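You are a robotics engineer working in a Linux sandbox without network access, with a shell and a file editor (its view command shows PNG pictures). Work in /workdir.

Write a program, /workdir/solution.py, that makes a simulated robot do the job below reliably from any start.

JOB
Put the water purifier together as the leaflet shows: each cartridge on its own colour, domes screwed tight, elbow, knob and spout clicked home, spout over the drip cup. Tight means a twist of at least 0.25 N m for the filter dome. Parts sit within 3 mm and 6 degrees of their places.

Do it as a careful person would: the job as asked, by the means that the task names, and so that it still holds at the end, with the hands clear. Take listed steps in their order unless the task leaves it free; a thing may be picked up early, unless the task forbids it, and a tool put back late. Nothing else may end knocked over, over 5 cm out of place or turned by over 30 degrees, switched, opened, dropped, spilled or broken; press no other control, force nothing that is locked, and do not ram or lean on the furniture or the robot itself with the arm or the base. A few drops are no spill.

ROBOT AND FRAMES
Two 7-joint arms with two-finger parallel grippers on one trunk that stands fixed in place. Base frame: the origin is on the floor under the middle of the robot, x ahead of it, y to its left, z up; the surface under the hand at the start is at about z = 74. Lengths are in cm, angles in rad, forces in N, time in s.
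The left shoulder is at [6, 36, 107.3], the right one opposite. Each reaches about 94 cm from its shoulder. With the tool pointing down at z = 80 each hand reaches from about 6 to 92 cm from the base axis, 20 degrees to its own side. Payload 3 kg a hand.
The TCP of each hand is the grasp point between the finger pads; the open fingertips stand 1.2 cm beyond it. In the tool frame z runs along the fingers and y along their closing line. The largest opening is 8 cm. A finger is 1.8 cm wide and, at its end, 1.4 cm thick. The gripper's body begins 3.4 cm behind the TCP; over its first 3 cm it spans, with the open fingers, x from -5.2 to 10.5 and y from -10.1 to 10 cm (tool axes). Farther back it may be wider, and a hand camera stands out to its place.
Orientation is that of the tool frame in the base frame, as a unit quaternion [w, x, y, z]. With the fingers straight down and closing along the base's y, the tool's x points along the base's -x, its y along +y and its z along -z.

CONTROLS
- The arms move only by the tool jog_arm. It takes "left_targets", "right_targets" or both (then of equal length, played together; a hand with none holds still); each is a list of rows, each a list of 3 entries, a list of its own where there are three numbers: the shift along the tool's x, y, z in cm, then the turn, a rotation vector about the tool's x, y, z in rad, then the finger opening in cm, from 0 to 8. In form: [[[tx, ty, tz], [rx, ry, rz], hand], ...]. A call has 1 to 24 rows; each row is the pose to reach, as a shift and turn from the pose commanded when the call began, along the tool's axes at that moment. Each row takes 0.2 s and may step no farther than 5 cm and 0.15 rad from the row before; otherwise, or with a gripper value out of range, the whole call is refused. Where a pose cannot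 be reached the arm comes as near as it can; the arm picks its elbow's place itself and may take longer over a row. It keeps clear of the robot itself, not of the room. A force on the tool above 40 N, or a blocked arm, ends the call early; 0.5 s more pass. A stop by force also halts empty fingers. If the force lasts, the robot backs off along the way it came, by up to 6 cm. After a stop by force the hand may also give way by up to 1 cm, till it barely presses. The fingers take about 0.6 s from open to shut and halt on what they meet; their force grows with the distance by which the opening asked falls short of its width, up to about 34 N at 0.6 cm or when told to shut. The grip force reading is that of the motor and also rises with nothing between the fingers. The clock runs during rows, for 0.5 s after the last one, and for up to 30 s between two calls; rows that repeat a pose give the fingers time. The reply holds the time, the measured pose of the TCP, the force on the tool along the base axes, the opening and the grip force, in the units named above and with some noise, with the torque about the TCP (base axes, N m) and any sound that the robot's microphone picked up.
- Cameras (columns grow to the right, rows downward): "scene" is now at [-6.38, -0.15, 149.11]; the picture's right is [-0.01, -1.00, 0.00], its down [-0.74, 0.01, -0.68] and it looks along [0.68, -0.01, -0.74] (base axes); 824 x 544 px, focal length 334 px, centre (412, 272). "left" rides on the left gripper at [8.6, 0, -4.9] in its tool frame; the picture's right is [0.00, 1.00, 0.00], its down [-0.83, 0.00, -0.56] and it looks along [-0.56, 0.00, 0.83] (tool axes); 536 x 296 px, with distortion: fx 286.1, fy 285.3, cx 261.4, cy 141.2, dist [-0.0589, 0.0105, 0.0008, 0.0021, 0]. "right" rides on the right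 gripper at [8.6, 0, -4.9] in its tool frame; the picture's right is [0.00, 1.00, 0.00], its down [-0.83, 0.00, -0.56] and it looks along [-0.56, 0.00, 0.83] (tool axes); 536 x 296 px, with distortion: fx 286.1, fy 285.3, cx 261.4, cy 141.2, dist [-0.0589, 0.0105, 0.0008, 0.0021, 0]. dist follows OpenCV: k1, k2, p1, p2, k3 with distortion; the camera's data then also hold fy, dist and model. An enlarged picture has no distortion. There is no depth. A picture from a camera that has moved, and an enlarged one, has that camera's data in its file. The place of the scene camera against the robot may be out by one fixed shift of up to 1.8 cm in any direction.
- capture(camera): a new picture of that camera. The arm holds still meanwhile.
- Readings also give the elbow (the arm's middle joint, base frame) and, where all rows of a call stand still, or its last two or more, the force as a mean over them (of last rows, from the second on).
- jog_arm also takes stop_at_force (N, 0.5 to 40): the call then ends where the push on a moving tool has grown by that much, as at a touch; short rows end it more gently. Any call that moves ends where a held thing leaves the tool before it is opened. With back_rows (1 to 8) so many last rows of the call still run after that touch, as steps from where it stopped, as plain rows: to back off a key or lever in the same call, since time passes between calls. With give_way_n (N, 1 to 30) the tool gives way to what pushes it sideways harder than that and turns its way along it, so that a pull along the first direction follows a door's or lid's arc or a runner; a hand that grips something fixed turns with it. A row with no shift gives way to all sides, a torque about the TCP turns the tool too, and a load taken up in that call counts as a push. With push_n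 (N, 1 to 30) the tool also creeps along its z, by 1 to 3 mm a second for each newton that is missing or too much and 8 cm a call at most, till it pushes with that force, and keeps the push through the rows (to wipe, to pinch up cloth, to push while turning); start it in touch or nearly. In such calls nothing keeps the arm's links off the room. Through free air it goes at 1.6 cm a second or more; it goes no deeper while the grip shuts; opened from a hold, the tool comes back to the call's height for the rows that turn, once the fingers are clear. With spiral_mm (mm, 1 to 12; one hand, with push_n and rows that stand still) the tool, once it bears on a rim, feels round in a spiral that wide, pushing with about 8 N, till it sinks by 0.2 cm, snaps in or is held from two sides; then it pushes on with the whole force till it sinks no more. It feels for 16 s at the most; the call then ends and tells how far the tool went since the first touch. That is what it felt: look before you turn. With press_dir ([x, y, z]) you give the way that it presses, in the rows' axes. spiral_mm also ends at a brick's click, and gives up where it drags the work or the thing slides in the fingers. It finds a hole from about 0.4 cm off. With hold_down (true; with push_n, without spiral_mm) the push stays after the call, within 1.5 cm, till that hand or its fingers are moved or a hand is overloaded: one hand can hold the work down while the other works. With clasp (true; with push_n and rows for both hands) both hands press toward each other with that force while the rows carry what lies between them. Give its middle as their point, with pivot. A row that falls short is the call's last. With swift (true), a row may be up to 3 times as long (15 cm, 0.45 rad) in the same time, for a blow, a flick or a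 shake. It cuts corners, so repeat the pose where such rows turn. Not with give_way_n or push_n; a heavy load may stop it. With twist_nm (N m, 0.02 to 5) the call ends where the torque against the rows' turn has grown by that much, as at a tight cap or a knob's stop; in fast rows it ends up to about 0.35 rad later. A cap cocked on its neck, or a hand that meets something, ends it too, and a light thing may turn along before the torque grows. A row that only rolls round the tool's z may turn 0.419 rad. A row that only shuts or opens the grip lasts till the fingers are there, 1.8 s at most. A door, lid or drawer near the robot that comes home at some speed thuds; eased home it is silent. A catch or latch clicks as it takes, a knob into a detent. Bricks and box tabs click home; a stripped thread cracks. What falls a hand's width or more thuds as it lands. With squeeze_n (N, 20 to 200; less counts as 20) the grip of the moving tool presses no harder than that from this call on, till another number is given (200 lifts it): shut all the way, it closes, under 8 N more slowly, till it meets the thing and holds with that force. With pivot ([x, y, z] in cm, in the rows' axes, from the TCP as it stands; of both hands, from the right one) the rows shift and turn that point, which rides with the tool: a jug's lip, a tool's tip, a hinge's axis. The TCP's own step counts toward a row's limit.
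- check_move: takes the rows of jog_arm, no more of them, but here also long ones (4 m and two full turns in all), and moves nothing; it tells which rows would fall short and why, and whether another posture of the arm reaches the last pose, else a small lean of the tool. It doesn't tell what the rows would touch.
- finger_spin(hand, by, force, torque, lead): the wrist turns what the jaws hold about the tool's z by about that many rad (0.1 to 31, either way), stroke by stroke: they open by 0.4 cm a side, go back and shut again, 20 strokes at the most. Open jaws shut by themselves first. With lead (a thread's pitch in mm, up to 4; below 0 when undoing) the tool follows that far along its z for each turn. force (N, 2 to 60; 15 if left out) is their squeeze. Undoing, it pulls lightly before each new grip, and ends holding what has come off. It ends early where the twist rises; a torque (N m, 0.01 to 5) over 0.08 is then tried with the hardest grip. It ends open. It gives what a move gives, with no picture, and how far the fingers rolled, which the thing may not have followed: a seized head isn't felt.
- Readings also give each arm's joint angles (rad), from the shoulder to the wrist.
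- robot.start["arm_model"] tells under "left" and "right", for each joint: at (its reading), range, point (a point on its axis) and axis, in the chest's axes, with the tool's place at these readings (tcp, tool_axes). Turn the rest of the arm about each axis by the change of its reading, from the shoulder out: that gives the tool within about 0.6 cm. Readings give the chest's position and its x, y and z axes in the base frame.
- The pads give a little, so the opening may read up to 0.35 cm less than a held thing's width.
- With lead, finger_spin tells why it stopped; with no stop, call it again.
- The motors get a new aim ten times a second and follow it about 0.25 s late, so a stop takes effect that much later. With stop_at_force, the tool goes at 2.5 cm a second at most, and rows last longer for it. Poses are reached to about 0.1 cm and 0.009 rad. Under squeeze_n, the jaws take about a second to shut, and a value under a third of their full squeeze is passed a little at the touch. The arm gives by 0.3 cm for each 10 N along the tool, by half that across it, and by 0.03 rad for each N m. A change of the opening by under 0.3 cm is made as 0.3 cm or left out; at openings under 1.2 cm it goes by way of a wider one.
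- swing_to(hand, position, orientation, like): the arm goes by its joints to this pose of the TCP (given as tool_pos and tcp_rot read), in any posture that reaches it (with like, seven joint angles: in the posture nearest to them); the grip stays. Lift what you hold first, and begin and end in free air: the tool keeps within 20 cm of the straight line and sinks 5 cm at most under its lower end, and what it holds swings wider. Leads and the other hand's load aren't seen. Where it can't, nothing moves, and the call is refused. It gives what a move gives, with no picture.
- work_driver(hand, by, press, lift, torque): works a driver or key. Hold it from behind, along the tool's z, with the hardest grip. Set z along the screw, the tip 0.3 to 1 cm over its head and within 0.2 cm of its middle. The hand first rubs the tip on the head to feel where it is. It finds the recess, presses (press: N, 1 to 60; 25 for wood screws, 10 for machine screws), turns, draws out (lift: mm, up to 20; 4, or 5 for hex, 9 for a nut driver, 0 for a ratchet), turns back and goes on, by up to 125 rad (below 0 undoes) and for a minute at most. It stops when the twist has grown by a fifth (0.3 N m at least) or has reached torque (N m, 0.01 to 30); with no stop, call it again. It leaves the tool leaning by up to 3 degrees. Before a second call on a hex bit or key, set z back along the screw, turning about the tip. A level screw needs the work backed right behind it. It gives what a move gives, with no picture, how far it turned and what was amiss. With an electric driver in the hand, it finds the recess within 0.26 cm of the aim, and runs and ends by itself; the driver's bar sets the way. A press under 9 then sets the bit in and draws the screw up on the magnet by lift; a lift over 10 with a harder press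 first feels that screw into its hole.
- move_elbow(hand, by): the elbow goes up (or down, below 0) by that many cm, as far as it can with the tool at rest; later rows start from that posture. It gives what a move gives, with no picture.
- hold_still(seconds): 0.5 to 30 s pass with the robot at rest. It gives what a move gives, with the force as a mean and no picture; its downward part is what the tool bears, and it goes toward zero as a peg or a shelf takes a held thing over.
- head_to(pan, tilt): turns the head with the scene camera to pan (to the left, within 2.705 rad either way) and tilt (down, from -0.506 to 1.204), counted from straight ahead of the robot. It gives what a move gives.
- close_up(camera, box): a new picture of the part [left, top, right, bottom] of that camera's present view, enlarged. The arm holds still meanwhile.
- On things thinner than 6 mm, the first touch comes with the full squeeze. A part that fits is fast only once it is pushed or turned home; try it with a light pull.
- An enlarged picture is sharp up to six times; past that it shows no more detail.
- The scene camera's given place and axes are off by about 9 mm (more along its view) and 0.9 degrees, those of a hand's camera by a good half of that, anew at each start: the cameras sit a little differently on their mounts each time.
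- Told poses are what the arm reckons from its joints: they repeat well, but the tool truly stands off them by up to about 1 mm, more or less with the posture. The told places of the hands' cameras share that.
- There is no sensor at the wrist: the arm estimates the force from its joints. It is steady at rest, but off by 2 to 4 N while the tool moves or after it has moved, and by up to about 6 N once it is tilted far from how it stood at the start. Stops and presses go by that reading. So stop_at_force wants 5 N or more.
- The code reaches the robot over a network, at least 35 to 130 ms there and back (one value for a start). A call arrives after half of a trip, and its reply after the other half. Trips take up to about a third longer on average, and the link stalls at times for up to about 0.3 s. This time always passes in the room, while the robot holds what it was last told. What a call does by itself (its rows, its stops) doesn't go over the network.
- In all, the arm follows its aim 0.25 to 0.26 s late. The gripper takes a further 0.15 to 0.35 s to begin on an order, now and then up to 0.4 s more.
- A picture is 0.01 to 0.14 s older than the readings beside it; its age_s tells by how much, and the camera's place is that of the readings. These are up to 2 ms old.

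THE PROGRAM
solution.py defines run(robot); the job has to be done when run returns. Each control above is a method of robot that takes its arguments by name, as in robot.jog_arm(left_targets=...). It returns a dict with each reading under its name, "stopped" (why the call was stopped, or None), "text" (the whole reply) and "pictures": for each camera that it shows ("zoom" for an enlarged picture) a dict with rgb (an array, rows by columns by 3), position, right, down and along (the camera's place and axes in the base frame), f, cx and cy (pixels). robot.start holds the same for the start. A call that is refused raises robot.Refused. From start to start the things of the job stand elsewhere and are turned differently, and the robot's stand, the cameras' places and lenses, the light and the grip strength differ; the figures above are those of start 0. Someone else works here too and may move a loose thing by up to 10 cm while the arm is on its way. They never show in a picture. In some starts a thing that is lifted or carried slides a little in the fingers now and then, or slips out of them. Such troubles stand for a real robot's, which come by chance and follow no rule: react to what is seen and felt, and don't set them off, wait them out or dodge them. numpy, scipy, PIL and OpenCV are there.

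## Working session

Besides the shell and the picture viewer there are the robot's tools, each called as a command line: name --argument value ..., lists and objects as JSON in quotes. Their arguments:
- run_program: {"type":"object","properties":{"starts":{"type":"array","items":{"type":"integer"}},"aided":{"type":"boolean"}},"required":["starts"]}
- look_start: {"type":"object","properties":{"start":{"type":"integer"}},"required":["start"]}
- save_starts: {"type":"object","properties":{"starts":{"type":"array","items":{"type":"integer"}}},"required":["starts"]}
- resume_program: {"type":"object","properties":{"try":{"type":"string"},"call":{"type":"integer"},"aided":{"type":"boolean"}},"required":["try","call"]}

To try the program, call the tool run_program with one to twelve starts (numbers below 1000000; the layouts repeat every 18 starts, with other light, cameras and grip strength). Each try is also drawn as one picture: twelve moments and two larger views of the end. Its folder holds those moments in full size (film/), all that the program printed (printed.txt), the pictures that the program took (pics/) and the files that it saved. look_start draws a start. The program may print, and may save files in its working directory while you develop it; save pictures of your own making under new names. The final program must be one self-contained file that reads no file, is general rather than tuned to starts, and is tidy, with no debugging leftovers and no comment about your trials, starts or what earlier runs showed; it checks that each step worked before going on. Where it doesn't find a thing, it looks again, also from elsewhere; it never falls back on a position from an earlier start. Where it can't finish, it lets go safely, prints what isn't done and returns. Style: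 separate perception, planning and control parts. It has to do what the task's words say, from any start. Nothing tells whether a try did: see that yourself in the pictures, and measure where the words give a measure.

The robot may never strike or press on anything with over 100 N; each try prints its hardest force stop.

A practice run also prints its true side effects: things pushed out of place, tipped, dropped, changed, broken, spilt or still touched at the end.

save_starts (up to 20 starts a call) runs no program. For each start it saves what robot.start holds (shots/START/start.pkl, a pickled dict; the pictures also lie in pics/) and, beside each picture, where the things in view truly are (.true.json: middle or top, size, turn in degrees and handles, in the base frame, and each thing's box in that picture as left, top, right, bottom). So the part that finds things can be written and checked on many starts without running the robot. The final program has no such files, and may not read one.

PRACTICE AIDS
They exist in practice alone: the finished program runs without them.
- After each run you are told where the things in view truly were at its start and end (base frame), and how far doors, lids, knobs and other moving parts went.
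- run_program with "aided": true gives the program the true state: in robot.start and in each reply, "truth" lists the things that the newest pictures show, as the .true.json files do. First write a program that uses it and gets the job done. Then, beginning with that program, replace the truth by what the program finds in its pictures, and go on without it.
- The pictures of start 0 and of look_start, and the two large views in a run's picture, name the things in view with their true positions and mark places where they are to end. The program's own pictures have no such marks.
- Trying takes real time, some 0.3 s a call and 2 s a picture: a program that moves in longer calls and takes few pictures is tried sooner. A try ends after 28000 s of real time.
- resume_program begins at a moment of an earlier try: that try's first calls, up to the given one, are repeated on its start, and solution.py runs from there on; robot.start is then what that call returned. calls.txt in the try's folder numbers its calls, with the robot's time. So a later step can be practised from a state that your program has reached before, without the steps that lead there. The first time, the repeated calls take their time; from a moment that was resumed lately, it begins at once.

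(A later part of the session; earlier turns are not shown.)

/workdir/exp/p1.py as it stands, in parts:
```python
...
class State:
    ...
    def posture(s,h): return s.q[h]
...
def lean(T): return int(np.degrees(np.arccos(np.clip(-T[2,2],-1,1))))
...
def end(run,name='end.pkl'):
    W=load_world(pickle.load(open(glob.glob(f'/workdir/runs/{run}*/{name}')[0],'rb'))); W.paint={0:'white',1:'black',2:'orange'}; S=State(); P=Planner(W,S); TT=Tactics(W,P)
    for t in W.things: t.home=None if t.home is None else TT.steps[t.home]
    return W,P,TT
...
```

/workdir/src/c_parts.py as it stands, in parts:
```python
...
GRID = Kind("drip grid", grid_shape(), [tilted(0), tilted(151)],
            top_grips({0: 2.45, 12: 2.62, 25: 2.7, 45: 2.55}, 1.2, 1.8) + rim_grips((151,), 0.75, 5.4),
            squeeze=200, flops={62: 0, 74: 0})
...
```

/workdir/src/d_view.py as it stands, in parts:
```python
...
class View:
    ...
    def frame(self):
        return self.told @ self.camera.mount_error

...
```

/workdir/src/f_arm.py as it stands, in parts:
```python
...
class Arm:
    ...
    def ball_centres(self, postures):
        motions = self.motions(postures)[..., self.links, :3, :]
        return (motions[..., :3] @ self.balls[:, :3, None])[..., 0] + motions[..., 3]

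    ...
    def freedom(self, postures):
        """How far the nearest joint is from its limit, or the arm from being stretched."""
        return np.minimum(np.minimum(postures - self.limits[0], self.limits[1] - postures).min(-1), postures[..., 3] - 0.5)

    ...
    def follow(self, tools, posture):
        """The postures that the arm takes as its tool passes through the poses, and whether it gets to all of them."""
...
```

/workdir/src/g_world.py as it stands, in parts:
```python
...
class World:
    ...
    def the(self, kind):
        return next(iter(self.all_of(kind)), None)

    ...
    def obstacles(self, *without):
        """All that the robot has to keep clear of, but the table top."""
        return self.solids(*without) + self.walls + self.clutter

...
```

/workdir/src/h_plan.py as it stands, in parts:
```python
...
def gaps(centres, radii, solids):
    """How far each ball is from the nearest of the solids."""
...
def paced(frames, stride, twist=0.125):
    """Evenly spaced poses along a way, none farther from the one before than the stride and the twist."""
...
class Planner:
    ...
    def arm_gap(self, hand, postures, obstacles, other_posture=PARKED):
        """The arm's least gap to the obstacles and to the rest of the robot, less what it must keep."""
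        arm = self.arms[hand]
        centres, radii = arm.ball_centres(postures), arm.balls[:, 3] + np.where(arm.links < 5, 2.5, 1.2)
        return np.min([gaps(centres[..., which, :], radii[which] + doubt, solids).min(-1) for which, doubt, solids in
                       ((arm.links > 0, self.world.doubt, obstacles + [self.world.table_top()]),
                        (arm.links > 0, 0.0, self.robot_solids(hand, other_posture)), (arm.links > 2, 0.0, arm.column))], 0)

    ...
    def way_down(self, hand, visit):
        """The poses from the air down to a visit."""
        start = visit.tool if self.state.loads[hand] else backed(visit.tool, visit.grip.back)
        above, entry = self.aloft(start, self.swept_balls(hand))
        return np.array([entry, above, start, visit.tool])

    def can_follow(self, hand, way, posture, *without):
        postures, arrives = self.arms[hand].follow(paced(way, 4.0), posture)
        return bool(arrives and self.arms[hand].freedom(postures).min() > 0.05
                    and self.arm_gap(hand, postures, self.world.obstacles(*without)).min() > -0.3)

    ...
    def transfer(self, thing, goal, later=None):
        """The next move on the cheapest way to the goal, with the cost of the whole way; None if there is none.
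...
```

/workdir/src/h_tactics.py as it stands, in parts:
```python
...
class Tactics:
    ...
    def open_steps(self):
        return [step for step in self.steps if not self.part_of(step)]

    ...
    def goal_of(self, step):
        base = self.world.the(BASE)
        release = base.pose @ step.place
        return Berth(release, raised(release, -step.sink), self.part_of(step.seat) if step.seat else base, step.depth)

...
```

```bash
cd /workdir/exp && cat p1.py | head -50; python3 - <<'EOF'
import pickle,cv2
d=pickle.load(open('/workdir/runs/036_start91/v/033.pkl','rb')) 
import glob
for f in sorted(glob.glob('/workdir/runs/036_start91/v/*.pkl'))[:60]:
    d=pickle.load(open(f,'rb'))
    if d['cam']=='scene':
        im=cv2.imdecode(d['jpg'],1); print(f,im.shape); cv2.imwrite('/workdir/pics/a.png',cv2.resize(im,None,fx=.7,fy=.7)[...,::-1]); break
EOF
sed -n 1243,1300p ../runs/036_start91/log.txt | grep -v "glance" | cut -c1-170
```

```text
"offline planner test on the surveyed worlds"
from data import *
KINDS={k.name:k for k in KIT+[BASE,BOARD,BLOCK,LEAFLET]}
class State:
    def __init__(s): s.arms=ARMS; s.loads={h:None for h in HANDS}; s.busy_hand='right'; s.q={h:PARKED.copy() for h in HANDS}
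    def posture(s,h): return s.q[h]
def world_of(n):
    d=pickle.load(open(f'/workdir/exp/world{n}.pkl','rb')); W=World(); W.doubt=0
    W.things=[Thing(KINDS[k],T) for k,T in d['things']]; W.table=d['table']; W.table_bounds=d['bounds']; W.walls=[Solid(*s) for s in d['walls']]; W.clutter=[Solid(*s) for s in d['clutter']]
    return W
def lean(T): return int(np.degrees(np.arccos(np.clip(-T[2,2],-1,1))))
def test(n,stop=None,noise=0):
    W=world_of(n); W.paint={0:'white',1:'black',2:'orange'}; S=State(); P=Planner(W,S); TT=Tactics(W,P); out=[]; t0=time.time(); N=0
    rng=np.random.default_rng(noise)
    for t in W.parts:
        if noise: t.pose=nudged(t.pose,np.r_[rng.normal(size=2)*.08,0,0,0,rng.normal()*.01],t.centre)
    for i,k in enumerate(W.missing()): W.things.append(Thing(k,W.the(BASE).pose@pose((-12-8*i,-25.5,0))@k.rests[0]))
    for si,step in enumerate(TT.steps):
        s=step.kind.name[-5:]+':'; plain=True
        for k in range(16):
            goal=TT.goal_of(step); m=TT.next_move(step,goal)
            if m is None:
                t=[t for t in TT.loose() if t.kind is step.kind][0]; plain=False
                if stop and stop in t.kind.name: return W,P,TT,t,goal
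                s+='FAIL(picks %d ends %d at %s tilt %d)'%(len(P.picks(t)),len(P.visits(t,goal.release[None],[g for g in t.kind.grips if g.final])[0]),t.centre.round(),180-lean(t.pose)); break
            if os.environ.get('V'): print('%.0f'%(time.time()-t0),step.kind.name,'|',m.thing.kind.name,m.thing.centre.round(),m.berth.rest[:3,3].round(),'%.0f'%m.cost,m.visit.grip is TIPS,flush=True)
            t,pick,b=m.thing,m.visit,m.berth; N+=1; S.q[pick.hand]=pick.posture; S.busy_hand=pick.hand
            if t.kind is not step.kind: s+='[%s]'%t.kind.name[-5:]; plain=False
            if k==0: s+='%.0f'%m.cost
            if pick.grip is TIPS:
                s+='~%d'%lean(pick.tool); t.pose=blend(t.pose,b.rest,[.5 if t.kind is DOME else .9])[0]; plain=False; continue
            if t.kind is BASE: s+='HAUL%.1f'%norm(b.rest[:3,3]-t.pose[:3,3]); W.move(t,b.rest); continue
            s+='%s%d%s'%(pick.hand[0],lean(pick.tool),'' if b is goal else 'H' if b.seat else 'T')
            if pick.cost>6: s+='!%.0f'%pick.cost; plain=False
            if b is goal: break
            t.pose=b.rest
        else: s+='LOOP'; plain=False; t=[t for t in TT.loose() if t.kind is step.kind][0]
        t.pose=goal.rest; t.home=step
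        if not plain or k>2: out.append(s)
    print(n,'%.0fs %d moves'%(time.time()-t0,N),' '.join(out),flush=True)
def load_world(d):
    W=World(); W.doubt=0
    W.things=[Thing(KINDS[k],T) for k,T in d['things']]; W.table=d['table']; W.table_bounds=d['bounds']; W.walls=[Solid(*s) for s in d['walls']]; W.clutter=[Solid(*s) for s in d['clutter']]
    for t,h in zip(W.things,d.get('homes',[])): t.home=h
    return W
def load_view(run,n):
    d=pickle.load(open(glob.glob(f'/workdir/runs/{run}*/v/{n:03d}.pkl')[0],'rb')); d['rgb']=cv2.imdecode(d['jpg'],1); cam=Camera(); cam.mount_error=d['mount']; cam.table_tone=d['tone']
    S=State(); S.q=d['q']; W=load_world(d['world']); return View(d,cam,body_of(d,d['cam'])),W,S,d
def end(run,name='end.pkl'):
    W=load_world(pickle.load(open(glob.glob(f'/workdir/runs/{run}*/{name}')[0],'rb'))); W.paint={0:'white',1:'black',2:'orange'}; S=State(); P=Planner(W,S); TT=Tactics(W,P)
/workdir/runs/036_start91/v/001.pkl (1488, 2508, 3)
3888 find #392 drip grid 0.24 sh0.69 sn0.41 e2042398 [54.85, -46.33, 78.74] tilt 115 
3895     jog_a r 18  [69.65, -28.63, 95.55] F [0.8, -1.4, 0.1] w 7.0 
3896 find #393 drip grid 0.18 sh0.65 sn0.45 e2031298 [67.88, -34.05, 75.23] tilt 151 
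3896 find #393 drip grid 0.18 sh0.65 sn0.40 e2021298 [67.88, -34.02, 75.22] tilt 151 
3897 find #393 drip grid 0.18 sh0.61 sn0.39 e2131198 [67.95, -34.94, 75.22] tilt 151 
3897 find #393 drip grid 0.17 sh0.56 sn0.49 e0331096 [68.63, -35.04, 75.23] tilt 151 
3897 find #393 drip grid 0.19 sh0.65 sn0.38 e2031298 [67.89, -34.02, 75.23] tilt 150 
3898 find #393 drip grid 0.19 sh0.65 sn0.39 e2031298 [67.87, -34.01, 75.23] tilt 150 
3904     jog_a r 12  [31.5, -57.49, 96.48] F [0.3, -0.1, 1.8] w 7.0 
3906 find #394 drip grid 0.48 sh1.00 sn0.87 e5666497 [20.23, -61.12, 75.07] tilt 1 
3906 find #394 drip grid 0.49 sh1.00 sn0.88 e5666597 [20.23, -61.12, 75.08] tilt 1 
3910     jog_a r 5  [32.63, -52.96, 94.58] F [-0.7, -2.7, 1.4] w 7.0 
3913     jog_a r 13  [35.23, -62.29, 94.56] F [0.9, 0.7, 0.4] w 7.0 
3914 inspect #396 drip grid 0.55 sh1.00 sn0.52 e6767697 [20.18, -61.17, 75.09] tilt 1 
3916 find #396 drip grid 0.18 sh1.00 sn0.48 e1222198 [21.18, -60.55, 75.23] tilt 151 
3916 find #396 drip grid 0.44 sh1.00 sn0.75 e5534598 [20.4, -61.04, 75.19] tilt 177 
3923     jog_a r 9  [26.53, -48.56, 94.65] F [0.6, -2.0, 0.8] w 7.0 
3924 inspect #398 drip grid 0.68 sh1.00 sn0.66 e8888798 [20.14, -61.16, 75.08] tilt 1 
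3929     jog_a r 9  [35.15, -62.34, 94.58] F [0.4, 1.4, -0.8] w 7.0 
3930 inspect #400 drip grid 0.63 sh1.00 sn0.62 e7777698 [20.14, -61.15, 75.09] tilt 1 
3931 PLAN drip grid | drip grid 7.0 right grip 3 lean 24 carry goal clock 1932.3
3933     swing r   [21.68, -61.4, 96.5] F [1.2, -0.6, 0.5] w 7.0 
3935     swing r   [19.1, -58.53, 94.62] F [0.3, -0.3, 1.0] w 7.0 
3935 SETBACK the right arm cannot come down from where it is
3936     jog_a r 1  [19.13, -58.56, 94.64] F [0.4, -0.5, 0.9] w 7.0 
3937     jog_a r 1  [19.13, -58.57, 94.74] F [0.1, -0.9, 1.5] w 7.0 
3938     jog_a l 1  [36.56, 35.98, 158.25] F [-2.9, 1.1, -0.4] w 5.29 
3942     jog_a r 18  [36.56, -36.05, 158.33] F [-1.8, -0.1, 0.3] w 7.0 
3960     jog_a r 17  [32.5, -54.33, 94.61] F [-0.7, 0.3, 0.3] w 7.0 
3966     jog_a r 18  [34.37, -53.71, 94.5] F [0.5, 1.1, 0.5] w 7.0 
3967 inspect #404 drip grid 0.71 sh1.00 sn0.69 e8888898 [20.19, -61.18, 75.03] tilt 1 
3969 PLAN drip grid | drip grid 9.1 right grip 3 lean 26 carry goal clock 1956.1
3971     swing r   [30.49, -54.84, 94.18] F [1.1, -0.2, 0.8] w 7.0 
3973     swing r   [26.59, -56.2, 94.07] F [1.3, -0.2, -1.3] w 7.0 
3974     swing r   [22.58, -57.59, 94.19] F [1.0, -0.5, 0.3] w 7.0 
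3976     swing r   [19.39, -58.7, 94.66] F [0.2, 1.0, -0.1] w 7.0 
3976 SETBACK the right arm cannot come down from where it is
3976     jog_a r 1  [19.42, -58.69, 94.65] F [0.4, 0.8, -0.1] w 7.0 
```

View /workdir/pics/a.png

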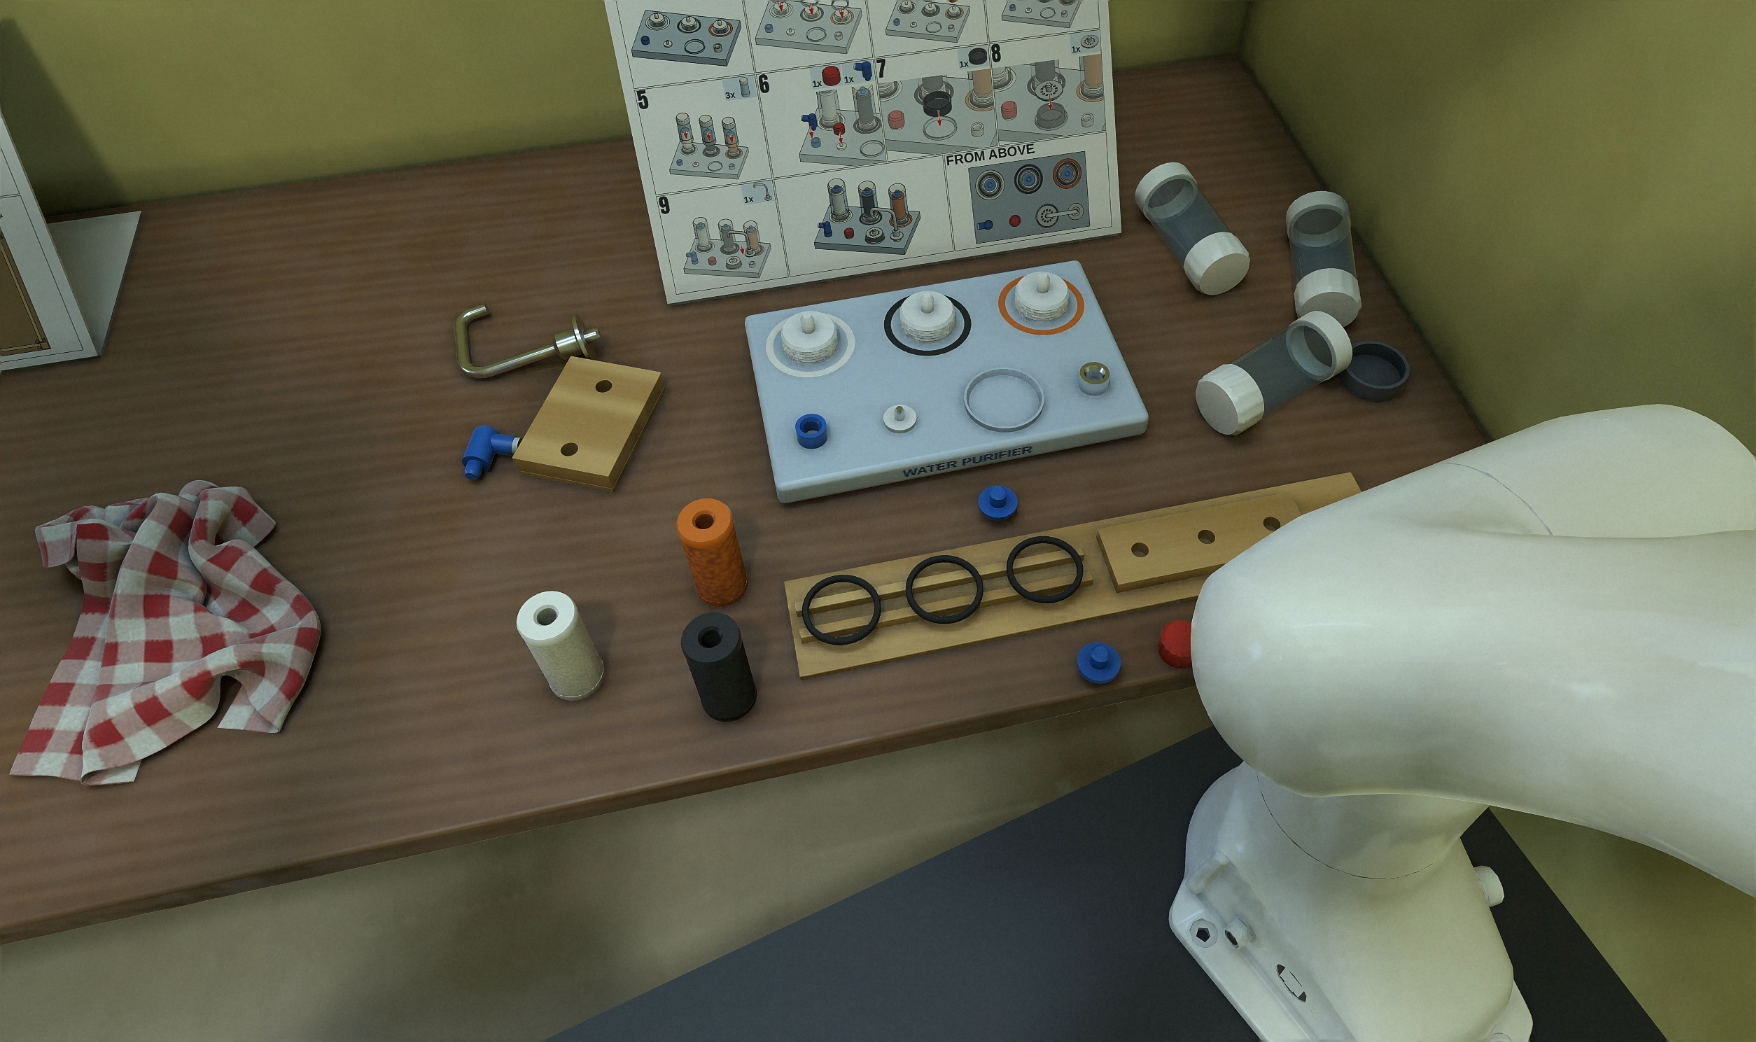

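```bash
cd /workdir && cat src/f_arm.py
```

```text
# ======================================================================================
# The arms: kinematics, and the balls that wrap them
# ======================================================================================

CAMERA_MOUNT = pose((8.6, 0, -4.9), np.array([(0, 1, 0), (-0.8265, 0, -0.563), (-0.563, 0, 0.8265)]).T)
EASY_POSTURE = np.array([0, 0.1, 0, 2.1, 0, 1.0, -0.8])
JOINT_WEIGHTS = np.array([1.0, 1.0, 1.0, 0.8, 0.5, 0.5, 0.35])

# Balls in the tool's frame as x, y, z and radius: the gripper's body, its block, the camera and the wrist.
HAND_BALLS = np.array([(0, y, -5.6, 2.25) for y in np.linspace(-8.3, 8.3, 11)]
                      + [(0, y, -7.6, 3.2) for y in np.linspace(-7.3, 7.3, 7)]
                      + [(-4.2, y, z, 1.25) for y in (-0.8, 0.8) for z in (-5.9, -7.6)]
                      + [(8.76, 0, -5.15, 1.9), (6.5, 0, -7.0, 1.3), (4.5, 0, -8.5, 1.6), (0, 0, -13, 4.8)]
                      + [(0, y, -12.6, 2.6) for y in (-6.5, 6.5)])
# Balls of one finger, with y counted from its pad.
FINGER_BALLS = np.array([(x, y, 0.9, 0.33) for x in (-0.6, 0, 0.6) for y in (0.33, 1.05)]
                        + [(x, 0.72, 0.0, 0.72) for x in (-0.25, 0.25)]
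                        + [(0, 1.0, -1.1, 1.0), (0, 1.45, -2.3, 1.25)])


def gripper_balls(opening):
    """The balls of both fingers and of the hand in the tool's frame, for one opening or for each of several."""
    finger = FINGER_BALLS + np.multiply.outer(opening, [(0, 0.5, 0, 0)])
    body = np.broadcast_to(HAND_BALLS, np.shape(opening) + HAND_BALLS.shape)
    return np.concatenate([finger, finger * (1, -1, 1, 1), body], -2)


def finger_solids(tool, opening):
    """The fingers as the hand's own camera sees them."""
    solids = []
    for side in (tool, tool @ spin(np.pi)):
        pad = side @ pose((0, opening / 2, 0))
        solids += [cuboid((-0.95, 0, -0.8), (0.95, 1.45, 1.25), pad), cuboid((-1.1, 0.3, -3.4), (1.1, 2.4, -0.8), pad)]
    return solids


def pose_errors(wanted, actual):
    """Shifts in m and turns in rad from the actual poses to the wanted ones."""
    twist = wanted[..., :3, :3] @ np.swapaxes(actual[..., :3, :3], -1, -2)
    sine = (twist - np.swapaxes(twist, -1, -2))[..., (2, 0, 1), (1, 2, 0)] / 2
    angle = np.arctan2(norm(sine), (np.trace(twist, axis1=-2, axis2=-1) - 1) / 2)
    return np.concatenate([(wanted - actual)[..., :3, 3] / 100, unit(sine) * angle[..., None]], -1)


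class Arm:
    """One arm's kinematics. Postures are seven joint angles, or stacks of them."""

    def __init__(self, model, chest, inward):
        self.at, self.limits = np.array(model["at"]), np.array(model["range"]).T
        self.points, self.axes = apply(chest, model["point"]), unit(model["axis"]) @ chest[:3, :3].T
        self.tool_at = chest @ pose(model["tcp"], turn(turn_vector(np.transpose(model["tool_axes"]))))
        self.screws = np.zeros((7, 4, 4))
        self.screws[:, :3, :3] = np.cross(np.eye(3), self.axes[:, None])
        self.screws[:, :3, 3] = np.cross(self.points, self.axes)
        self.shoulder = self.points[0]
        self.column = [cylinder(8.0, -34, 6, pose(self.shoulder)), cylinder(11.0, -34, -26, pose(self.shoulder))]
        self.links, self.balls = self.wrapping(inward)

    def wrapping(self, inward):
        """The balls round the arm at the model's posture, and the link that carries each."""
        shoulder, _, upper, elbow, wrist, _, flange = self.points
        back = unit((elbow - wrist) @ self.axes[4] * self.axes[4])
        panel, up = self.axes[5] * np.sign(self.axes[5] @ inward), -self.tool_at[:3, 2]
        balls = [(0, shoulder + side * self.axes[1], 6.3) for side in (-7, 7)]
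        balls += [(1, shoulder + share * (upper - shoulder), 6.3) for share in (0.4, 0.6, 0.8)]
        balls += [(2, elbow + side * self.axes[3], 6.3) for side in (-5.5, 0, 5.5)]
        balls += [(4, wrist + far * back + side * panel, radius) for far, side, radius in
                  ((32, 0, 6.3), (26, 0, 6.0), (21, 2, 6.0), (16, 6, 4.8), (11, 8.5, 4.3), (6, 9, 4.3), (0, 8, 5.4))]
        balls += [(5, wrist, 5.4), (5, flange + 14.2 * up, 5.2), (5, flange + 9 * up, 5.2)]
        return np.array([link for link, _, _ in balls]), np.array([(*centre, radius) for _, centre, radius in balls])

    def motions(self, postures):
        """How each link has moved from the model's posture."""
        angles = (postures - self.at)[..., None, None]
        motions = np.eye(4) + np.sin(angles) * self.screws + (1 - np.cos(angles)) * (self.screws @ self.screws)
        for joint in range(1, 7):
            motions[..., joint, :, :] = motions[..., joint - 1, :, :] @ motions[..., joint, :, :]
        return motions

    def tool(self, postures):
        return self.motions(postures)[..., 6, :, :] @ self.tool_at

    def ball_centres(self, postures):
        motions = self.motions(postures)[..., self.links, :3, :]
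        return (motions[..., :3] @ self.balls[:, :3, None])[..., 0] + motions[..., 3]

    def body(self, posture, opening=None):
        """The arm as solids; given the opening, with its gripper."""
        balls = [ball(*pair) for pair in zip(self.ball_centres(posture), self.balls[:, 3])]
        if opening is not None:
            balls += carried(self.tool(posture), [ball(row[:3], row[3]) for row in gripper_balls(opening)])
        return balls + self.column

    def freedom(self, postures):
        """How far the nearest joint is from its limit, or the arm from being stretched."""
        return np.minimum(np.minimum(postures - self.limits[0], self.limits[1] - postures).min(-1), postures[..., 3] - 0.5)

    def solve(self, tools, postures, rounds=25, easing=0):
        """Moves the postures by least steps to the tool's poses, as the robot does; tells which get there.

        For the first easing rounds the arm also uses its spare freedom to keep its joints off their limits.
        """
        postures = np.array(postures, float)
        for done in range(rounds + 1):
            motions = self.motions(postures)
            actual = motions[..., 6, :, :] @ self.tool_at
            errors = pose_errors(tools, actual)
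            if done == rounds or (done >= easing and np.abs(errors).max() < 1e-4):
                break
            axes = (motions[..., :3, :3] @ self.axes[..., None])[..., 0]
            points = (motions[..., :3, :3] @ self.points[..., None])[..., 0] + motions[..., :3, 3]
            rates = np.concatenate([np.cross(axes, actual[..., None, :3, 3] - points) / 100, axes], -1)
            wish = (np.clip(postures, self.limits[0] + 0.45, self.limits[1] - 0.45) - postures)[..., None] * (done < easing)
            back = np.swapaxes(rates, -1, -2)
            step = (wish + rates @ np.linalg.solve(back @ rates + 1e-4 * np.eye(6), errors[..., None] - back @ wish))[..., 0]
            step /= np.maximum(np.abs(step).max(-1, keepdims=True) / 0.35, 1)
            postures = np.clip(postures + step, *self.limits)
        return postures, norm(errors) < 2e-3

    def follow(self, tools, posture):
        """The postures that the arm takes as its tool passes through the poses, and whether it gets to all of them."""
        postures, arrives = [], True
        for tool in tools:
            posture, there = self.solve(tool, posture, 5)
            postures.append(posture)
            arrives = arrives & there
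        return np.array(postures), arrives

    def postures_for(self, tools, swivels=(0.0, -0.7, 0.7, 1.3)):
        """For each swivel of the elbow and each pose a posture, and whether it reaches the pose."""
        seeds = np.tile(EASY_POSTURE, (len(swivels), len(tools), 1))
        reach, swivel = tools[:, :3, 3] - 20 * tools[:, :3, 2] - self.shoulder, np.array(swivels)[:, None]
        seeds[..., 0] = np.sign(self.axes[0, 2]) * np.arctan2(reach[:, 1], reach[:, 0]) + swivel
        seeds[..., 2] = -swivel * np.sign(self.axes[0] @ self.axes[2])
        twist = np.swapaxes(self.tool(seeds)[..., :3, :3], -1, -2) @ tools[:, :3, :3]
        roll = np.arctan2(twist[..., 1, 0] - twist[..., 0, 1], twist[..., 0, 0] + twist[..., 1, 1])
        seeds[..., 6] += roll * np.sign(self.axes[6] @ self.tool_at[:3, 2])
        return self.solve(tools, np.clip(seeds, self.limits[0] + 0.2, self.limits[1] - 0.2), 22, easing=14)
```

```bash
cd /workdir/exp && export OMP_NUM_THREADS=1 OPENBLAS_NUM_THREADS=1; sed -n 50,70p p1.py | cut -c1-250; grep "PLAN" ../runs/036_start91/log.txt | tail -5; tail -3 ../runs/036_start91/calls.txt | cut -c1-300; grep -n "swing_to" ../runs/036_start91/calls.txt | tail -4 | cut -c1-400; cat > /tmp/t.py <<'EOF'
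from p1 import *
W,P,TT=end('036_start91')
g=W.the(GRID); step=TT.open_steps()[0]; goal=TT.goal_of(step)
picks=sorted(P.picks(g),key=lambda v:v.cost)
print(len(picks), gaps(g.centre,0.,W.walls))
for v in picks[:25]:
    arm=P.arms[v.hand]; way=P.way_down(v.hand,v)
    qs,ok=arm.follow(paced(way[::-1],3.0),v.posture); e=qs[-1]
    q2,ok2=arm.follow(paced(way,4.0),e)
    print(v.hand,'%.1f'%v.cost,lean(v.tool),v.posture.round(2),e.round(2),ok,ok2,'%.2f %.2f'%(arm.freedom(q2).min(),P.arm_gap(v.hand,q2,W.obstacles(g)).min()),P.can_follow(v.hand,way,e,g))
print(P.arms['right'].limits)
EOF
PYTHONPATH=. python3 /tmp/t.py
```

```text
    W=load_world(pickle.load(open(glob.glob(f'/workdir/runs/{run}*/{name}')[0],'rb'))); W.paint={0:'white',1:'black',2:'orange'}; S=State(); P=Planner(W,S); TT=Tactics(W,P)
    for t in W.things: t.home=None if t.home is None else TT.steps[t.home]
    return W,P,TT
def nm(t): return '%s%s'%(t.kind.name[-5:],t.centre[:2].round().astype(int).tolist())
def trace():
    depth=[0]
    for cls,name in ((Tactics,'clearing'),(Tactics,'aside'),(Planner,'transfer'),(Planner,'strokes')):
        def wrap(f,name=name):
            def g(self,part,*a,**k):
                t0=time.time(); print('  '*depth[0]+name,nm(part),getattr(a[0],'__name__','') if a else ''); depth[0]+=1; r=f(self,part,*a,**k); depth[0]-=1
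                print('  '*depth[0]+'->',(len(r) if isinstance(r,list) else r and (nm(r.thing),round(r.cost,1))),'%.0fs'%(time.time()-t0)); return r
            g.__name__=name; return g
        setattr(cls,name,wrap(getattr(cls,name)))
if __name__=='__main__':
    for n in eval(sys.argv[1]): test(n,noise=int(sys.argv[2]) if len(sys.argv)>2 else 0)
3931 PLAN drip grid | drip grid 7.0 right grip 3 lean 24 carry goal clock 1932.3
3969 PLAN drip grid | drip grid 9.1 right grip 3 lean 26 carry goal clock 1956.1
4011 PLAN drip grid | drip grid 11.1 right grip 3 lean 25 carry goal clock 1983.5
4051 PLAN drip grid | drip grid 13.1 right grip 3 lean 25 carry goal clock 2011.2
4101 PLAN drip grid | drip grid 15.0 right grip 3 lean 25 carry goal clock 2040.8
1281 2051.7 s jog_arm
1282 2052.6 s jog_arm
1283 2057.0 s jog_arm
1276:1276 2045.5 s swing_to
1277:1277 2047.0 s swing_to
1278:1278 2048.6 s swing_to
1279:1279 2050.0 s swing_toTraceback (most recent call last):
  File "/tmp/t.py", line 1, in <module>
    from p1 import *
  File "/workdir/exp/p1.py", line 2, in <module>
    from data import *
  File "/workdir/exp/data.py", line 1, in <module>
    from dev import *
  File "/workdir/exp/dev.py", line 4, in <module>
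    exec(compile(open(_f).read(),_f,'exec'),globals())
    ~~~~^^^^^^^^^^^^^^^^^^^^^^^^^^^^^^^^^^^^^^^^^^^^^^
  File "/workdir/src/a_maths.py", line 7, in <module>
    import cv2
ModuleNotFoundError: No module named 'cv2'
```

```bash
cd /workdir/exp && echo $PYTHONPATH; cat > t <<'EOF'
#!/bin/bash
# t: runs stdin as python in exp/
export OMP_NUM_THREADS=1 OPENBLAS_NUM_THREADS=1; cd /workdir/exp; f=$(mktemp -p /workdir/exp tmp_XXXX.py); cat > $f; python3 $f "$@"; rm $f
EOF
chmod +x t; ./t < /tmp/t.py
```

```text
2 6.0
right 3.0 45 [-0.67  0.31 -0.08  2.75 -1.23  0.79 -0.13] [-0.61 -0.42 -0.01  2.9  -0.8   1.17 -0.67] True True 0.15 1.75 True
right 4.2 25 [ 0.02  0.36 -0.95  2.88 -0.99  0.18 -0.49] [-0.1  -0.87 -0.77  2.99 -1.01  1.32 -0.68] True True 0.10 -1.32 False
[[-2.862 -1.728 -2.862  0.105 -2.862 -0.576 -3.648]
 [ 2.862  1.728  2.862  3.037  2.862  3.124  2.077]]
```

```bash
cd /workdir/exp && ./t <<'EOF'
from p1 import *
W,P,TT=end('036_start91')
g=W.the(GRID); step=TT.open_steps()[0]; goal=TT.goal_of(step)
picks=sorted(P.picks(g),key=lambda v:v.cost)
v=picks[1]; arm=P.arms['right']; way=P.way_down(v.hand,v)
print(way[:,:3,3])
qs,ok=arm.follow(paced(way[::-1],3.0),v.posture)
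print(P.arm_gap('right',qs,W.obstacles(g)).round(2))
c=arm.ball_centres(qs); r=arm.balls[:,3]
print((gaps(c,r,arm.column)[:,arm.links>2]).round(1))
P.failed=[v.tool]*10
m=P.transfer(g,goal); print(m.cost,lean(m.visit.tool),m.berth is goal)
print([ (round(-np.degrees(np.arccos(-gr.frame[2,2]))),gr.final) for gr in GRID.grips])
EOF
```

```text
[[ 19.323 -58.647  94.649]
 [ 20.742 -60.845  94.649]
 [ 20.742 -60.845  78.039]
 [ 20.198 -61.184  76.682]]
[ 1.79 -0.02 -1.15 -1.26 -0.77 -0.12 -1.95]
[[6.  6.  6.  5.3 4.3 4.5 4.9 6.  6.  6. ]
 [6.  6.  6.  4.3 2.5 3.5 4.9 6.  6.  6. ]
 [6.  6.  6.  4.1 1.4 2.6 4.8 6.  6.  6. ]
 [6.  6.  6.  4.4 1.2 2.  4.8 6.  6.  6. ]
 [6.  6.  6.  5.2 2.  1.7 4.8 6.  6.  6. ]
 [6.  6.  6.  6.  3.2 2.4 4.9 6.  6.  6. ]
 [6.  6.  6.  5.5 2.6 0.6 2.5 6.  6.  6. ]]
27.17230736269981 25 True
[(0, True), (-12, True), (-12, True), (-25, True), (-25, True), (-45, False), (-45, False), (-177, False), (-151, False), (-121, False), (-96, False), (-125, False), (-151, False), (-179, False), (-154, False)]
```

```bash
cd /workdir && grep -n "PLAN\|SETBACK" runs/036_start97/log.txt | cut -c1-190; n=$(grep -n "SETBACK the stopper does not go in" runs/036_start97/log.txt | cut -d: -f1); sed -n $((n-48)),$((n+22))p runs/036_start97/log.txt | cut -c1-230
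```

```text
72: 281 PLAN sealing ring | hose elbow 17.8 right grip 36 lean 26 carry ([44.2, 11.1, 75.0], None) clock 136.8
94: 347 PLAN sealing ring | sealing ring 2.2 right grip 3 lean 1 carry goal clock 174.2
123: 405 PLAN sealing ring | sealing ring 2.2 right grip 3 lean 0 carry goal clock 206.9
152: 459 PLAN sealing ring | sealing ring 2.7 right grip 3 lean 1 carry goal clock 239.3
181: 521 PLAN white cartridge | white cartridge 0.8 right grip 0 lean 2 carry goal clock 273.3
212: 592 PLAN black cartridge | black cartridge 1.1 right grip 0 lean 0 carry goal clock 311.4
221: 608 SETBACK the right hand did not get where it should (stopped in row 4 (right hand): the held thing left the tool; the commanded pose is now the measured one)
252: 643 PLAN black cartridge | black cartridge 1.1 right grip 0 lean 0 carry goal clock 344.4
282: 714 PLAN orange cartridge | orange cartridge 1.0 right grip 0 lean 0 carry goal clock 380.8
311: 775 PLAN stopper | stopper 1.5 right grip 2 lean 21 carry goal clock 414.6
342: 857 PLAN stopper | stopper 2.1 right grip 3 lean 40 carry goal clock 453.0
378:1084 SETBACK the stopper does not go in
490:1290 PLAN black cartridge | black cartridge 6.6 left grip 4 lean 45 carry ([51.9, 3.6, 74.0], None) clock 650.4
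501:1316 SETBACK the left hand was stopped on its way: stopped in row 13 (left hand): the held thing left the tool; the commanded pose is now the measured one
538:1368 PLAN black cartridge | black cartridge 6.8 right grip 4 lean 45 carry ([48.3, 20.4, 74.0], None) clock 698.4
561:1434 SETBACK the black cartridge is not where it was
654:1596 PLAN black cartridge | black cartridge 1.1 right grip 0 lean 0 carry goal clock 849.8
692:1858 SETBACK the black cartridge does not go in
825:2184 PLAN black cartridge | black cartridge 0.8 right grip 0 lean 1 carry goal clock 1069.5
850:2300 SETBACK the black cartridge is not home
890:2376 SETBACK no black cartridge can be taken to its place
918:2420 SETBACK no black cartridge can be taken to its place
947:2453 SETBACK no black cartridge can be taken to its place
 835     jog_a r 4  [62.89, -13.33, 89.1] F [-1.1, 1.2, 0.7] w 1.19 
 835 home True left -0.04
 839     jog_a r 2  [62.89, -13.34, 89.1] F [-1.3, 1.4, 0.7] w 2.77 
 841     jog_a r 6  [63.04, -13.79, 92.0] F [-1.0, 1.1, 0.7] w 2.77 
 842     jog_a r 1  [63.16, -13.83, 93.69] F [1.0, 0.8, -1.3] w 2.77 
 844     jog_a r 3  [63.27, -13.87, 95.76] F [0.6, -1.1, 0.8] w 2.77 
 846     jog_a r 6  [63.83, -6.19, 94.09] F [-0.6, -0.6, -1.1] w 2.77 
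 848 seat #144 purifier base 0.32 sh0.36 sn0.93 e9979079 [57.32, -22.7, 77.1] tilt 0 moved [-0.01, 0.01, 0.0, 0.0, -0.0, -0.01]
 848 check #144 stopper 0.81 sh1.00 sn0.88 e9999999 [62.84, -13.25, 87.38] tilt 0 moved [-0.04, 0.0, -0.03, -0.03, -0.28, -0.0]
 852     jog_a r 9  [44.76, -20.37, 93.58] F [-0.5, -0.1, 0.5] w 2.77 
 855     jog_a r 9  [32.53, -20.25, 93.73] F [-1.0, -2.2, -1.3] w 2.77 
 856 inspect #146 stopper 0.59 sh1.00 sn0.87 e9999969 [32.68, -20.13, 75.32] tilt 0 
 857 PLAN stopper | stopper 2.1 right grip 3 lean 40 carry goal clock 453.0
 860     jog_a r 5  [33.28, -19.43, 93.69] F [-0.5, 1.0, 0.9] w 2.77 
 861 glance #148 stopper 0.78 sh1.00 sn0.98 e9999989 [32.7, -20.09, 75.41] tilt 1 moved [0.02, 0.04, 0.09, 0.16, -1.05, -0.0]
 864     jog_a r 10  [33.27, -19.43, 81.12] F [-0.5, 1.0, 2.7] w 2.77 
 865 glance #149 stopper 0.76 sh1.00 sn0.98 e9999989 [32.67, -20.08, 75.35] tilt 1 moved [-0.0, 0.04, 0.03, 0.18, -1.29, 0.01]
 869     jog_a r 12 {'stop_at_force': 8.0} [32.66, -20.15, 77.05] F [-1.3, 0.6, 0.1] w 2.77 
 871     jog_a r 2 {'squeeze_n': 200} [32.66, -20.13, 77.07] F [-1.5, -0.6, 1.1] w 1.16 
 873     jog_a r 3  [32.68, -20.14, 78.5] F [-0.3, -0.5, 0.9] w 1.16 
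 876     jog_a r 7  [32.69, -20.17, 95.3] F [0.3, -0.2, 0.4] w 1.16 
 877 in hand #150 stopper 0.51 sh0.45 sn0.75 e8979989 [-1.12, -0.02, 1.31] tilt 140 moved [-0.04, -0.02, 0.01, -0.04, -0.02, -0.03]
 881     jog_a r 8  [61.79, -23.12, 95.21] F [-1.0, 0.5, 0.4] w 1.16 
 882 glance #152 purifier base 0.50 sh0.61 sn0.78 e8998889 [57.39, -22.72, 77.08] tilt 0 moved [0.07, -0.02, -0.02, -0.02, -0.02, 0.07]
 885     jog_a r 3  [61.77, -23.13, 91.61] F [-0.1, 1.3, 0.4] w 1.16 
 885 in hand #153 stopper 0.47 sh0.51 sn0.79 e9868979 [-0.56, -0.03, 0.88] tilt 131 moved [0.57, -0.0, -0.42, -0.08, -8.64, -0.09]
 886 seat #154 purifier base 0.46 sh0.57 sn0.83 e9827889 [57.36, -22.73, 77.1] tilt 0 moved [0.03, -0.03, -0.0, -0.0, -0.0, -0.01]
 888     jog_a r 3  [61.94, -22.89, 90.43] F [-0.7, -0.6, 0.9] w 1.16 
 893     jog_a r 11 {'stop_at_force': 8.0} [61.97, -22.9, 89.67] F [0.0, 0.1, 0.4] w 1.16 stopped in row 7 (right hand): the force on the tool changed by as much as was asked; the commanded pose now lies on the row's line, as far 
 893 left 1.26 [0.   0.06]
 897     jog_a r 2  [61.95, -22.98, 90.39] F [-1.0, -0.8, -1.2] w 1.16 
 897 in hand #155 stopper 0.48 sh0.46 sn0.76 e8768989 [-0.57, -0.03, 0.85] tilt 131 moved [-0.01, -0.0, -0.03, -0.02, -0.5, -0.02]
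 899 seat #156 purifier base 0.44 sh0.56 sn0.85 e9907789 [57.34, -22.73, 77.1] tilt 0 moved [-0.02, 0.0, -0.0, 0.0, -0.0, -0.02]
 906     jog_a r 11 {'stop_at_force': 8.0} [62.02, -22.94, 89.67] F [0.5, 0.9, 1.1] w 1.16 stopped in row 7 (right hand): the force on the tool changed by as much as was asked; the commanded pose now lies on the row's line, as far
 990     jog_a r 1 {'push_n': 8.0, 'press_dir': [-0.7558753898688514, 0.004940753924671478, 0.6546968641602411], 'spiral_mm': 4} [62.04, -22.91, 89.33] F [-2.9, -0.3, 8.9] w 1.19 
 990 left 0.94 [0. 0.]
 993     jog_a r 2  [62.04, -22.99, 90.1] F [-1.7, -0.1, 1.8] w 1.19 
 994 in hand #157 stopper 0.47 sh0.51 sn0.70 e8877889 [-0.54, -0.05, 0.84] tilt 131 moved [0.02, -0.02, -0.0, -0.06, 0.19, -0.07]
 995 seat #158 purifier base 0.45 sh0.55 sn0.86 e9908889 [57.34, -22.75, 77.1] tilt 0 moved [0.0, -0.02, -0.0, 0.0, -0.0, -0.01]
 998     jog_a r 1  [61.95, -22.98, 90.38] F [-0.5, 0.1, -0.5] w 1.19 
1003     jog_a r 11 {'stop_at_force': 8.0} [61.98, -22.94, 89.37] F [-0.2, 0.3, 1.0] w 1.19 stopped in row 9 (right hand): the force on the tool changed by as much as was asked; the commanded pose now lies on the row's line, as fa
1076     jog_a r 1 {'push_n': 8.0, 'press_dir': [-0.7574636792613183, 0.0077632265898011435, 0.6528311473212711], 'spiral_mm': 4} [61.96, -22.92, 89.13] F [-1.5, 0.0, 10.8] w 1.19 
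1076 left 0.76 [0. 0.]
1079     jog_a r 3  [61.86, -22.9, 90.0] F [-0.3, 0.8, -1.0] w 1.19 
1080 in hand #159 stopper 0.58 sh0.42 sn0.84 e9999999 [-1.21, -0.03, 1.21] tilt 132 moved [-0.67, 0.02, 0.36, 0.19, 1.46, 0.2]
1081 seat #160 purifier base 0.44 sh0.55 sn0.81 e9907789 [57.33, -22.73, 77.1] tilt 0 moved [-0.02, 0.01, -0.0, 0.0, -0.0, -0.01]
1083     jog_a r 2  [61.83, -23.17, 91.13] F [-1.1, 1.2, 1.1] w 1.19 
1084     jog_a r 1  [61.83, -23.18, 91.14] F [-1.3, 1.0, 1.1] w 1.19 
1084 SETBACK the stopper does not go in
1086     jog_a r 2  [61.83, -23.19, 91.12] F [-1.2, 1.1, 1.2] w 1.19 
1088     jog_a r 3  [61.83, -23.21, 92.59] F [1.2, 2.8, -1.1] w 1.19 
1091     jog_a r 2  [61.82, -23.15, 95.21] F [-1.3, 0.1, -0.6] w 1.19 
1098     jog_a r 10  [52.52, 4.12, 95.27] F [0.7, 2.7, 0.0] w 1.19 
1103     jog_a r 13  [52.76, 4.32, 84.37] F [0.0, -0.2, 3.9] w 1.19 stops so far: 1, the hardest at 53 N stopped in row 12 (right hand): the force on the tool passed its limit at 53 N (the readings are from after the stop); the co
1106     jog_a r 3  [52.74, 4.39, 85.84] F [0.2, 1.4, -1.2] w 1.19 stops so far: 1, the hardest at 53 N
1110     jog_a r 4  [52.77, 4.31, 95.18] F [1.7, -0.1, 0.2] w 1.19 stops so far: 1, the hardest at 53 N
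1121     jog_a r 12  [51.64, 3.37, 94.79] F [-0.5, 0.8, -0.5] w 1.19 stops so far: 1, the hardest at 53 N
1128     jog_a r 13  [51.61, 3.32, 78.06] F [0.0, -0.8, 0.5] w 1.19 stops so far: 1, the hardest at 53 N
1128 in hand #161 stopper 0.17 sh0.34 sn0.74 e6502739 [-1.54, -0.04, 0.65] tilt 127 moved [-0.32, -0.01, -0.56, -0.02, -5.49, -0.03]
1130     jog_a r 2  [51.46, 3.11, 77.21] F [0.4, 0.9, 3.2] w 1.16 stops so far: 1, the hardest at 53 N
1134     jog_a r 6 {'stop_at_force': 8.0} [51.55, 3.16, 76.51] F [0.1, 1.0, -0.5] w 1.16 stops so far: 1, the hardest at 53 N stopped in row 6 (right hand): the force on the tool changed by as much as was asked; the commanded pose
1134 left 0.34 [0.1  0.04]
1135     jog_a r 2  [51.54, 3.16, 76.5] F [-0.2, 1.1, -0.9] w 2.77 stops so far: 1, the hardest at 53 N
1137     jog_a r 6  [51.62, 3.39, 79.45] F [1.3, -0.9, -0.2] w 2.77 stops so far: 1, the hardest at 53 N
1140     jog_a r 6  [51.58, 3.34, 93.73] F [-0.6, -1.6, 0.0] w 2.77 stops so far: 1, the hardest at 53 N
1141     jog_a l 1  [36.54, 36.0, 158.23] F [-0.5, 0.5, -0.8] w 7.99 stops so far: 1, the hardest at 53 N
1145     swing r   [59.22, -12.02, 124.58] F [0.0, 0.6, 0.5] w 2.77 stops so far: 1, the hardest at 53 N
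1146     swing r   [47.22, -30.27, 150.23] F [-1.0, 0.6, -1.0] w 2.77 stops so far: 1, the hardest at 53 N
1148     swing r   [36.62, -35.85, 158.11] F [-2.9, 1.7, 2.8] w 2.77 stops so far: 1, the hardest at 53 N
1155 glance #162 purifier base 0.63 sh0.89 sn0.88 e7777799 [57.32, -22.7, 77.08] tilt 0 moved [-0.0, 0.03, -0.02, 0.06, -0.1, -0.1]
1155 glance #162 board 0.79 sh0.99 sn0.94 e8999799 [39.66, -26.12, 74.84] tilt 0 moved [0.02, -0.01, -0.04, 0.08, 0.08, 0.03]
```

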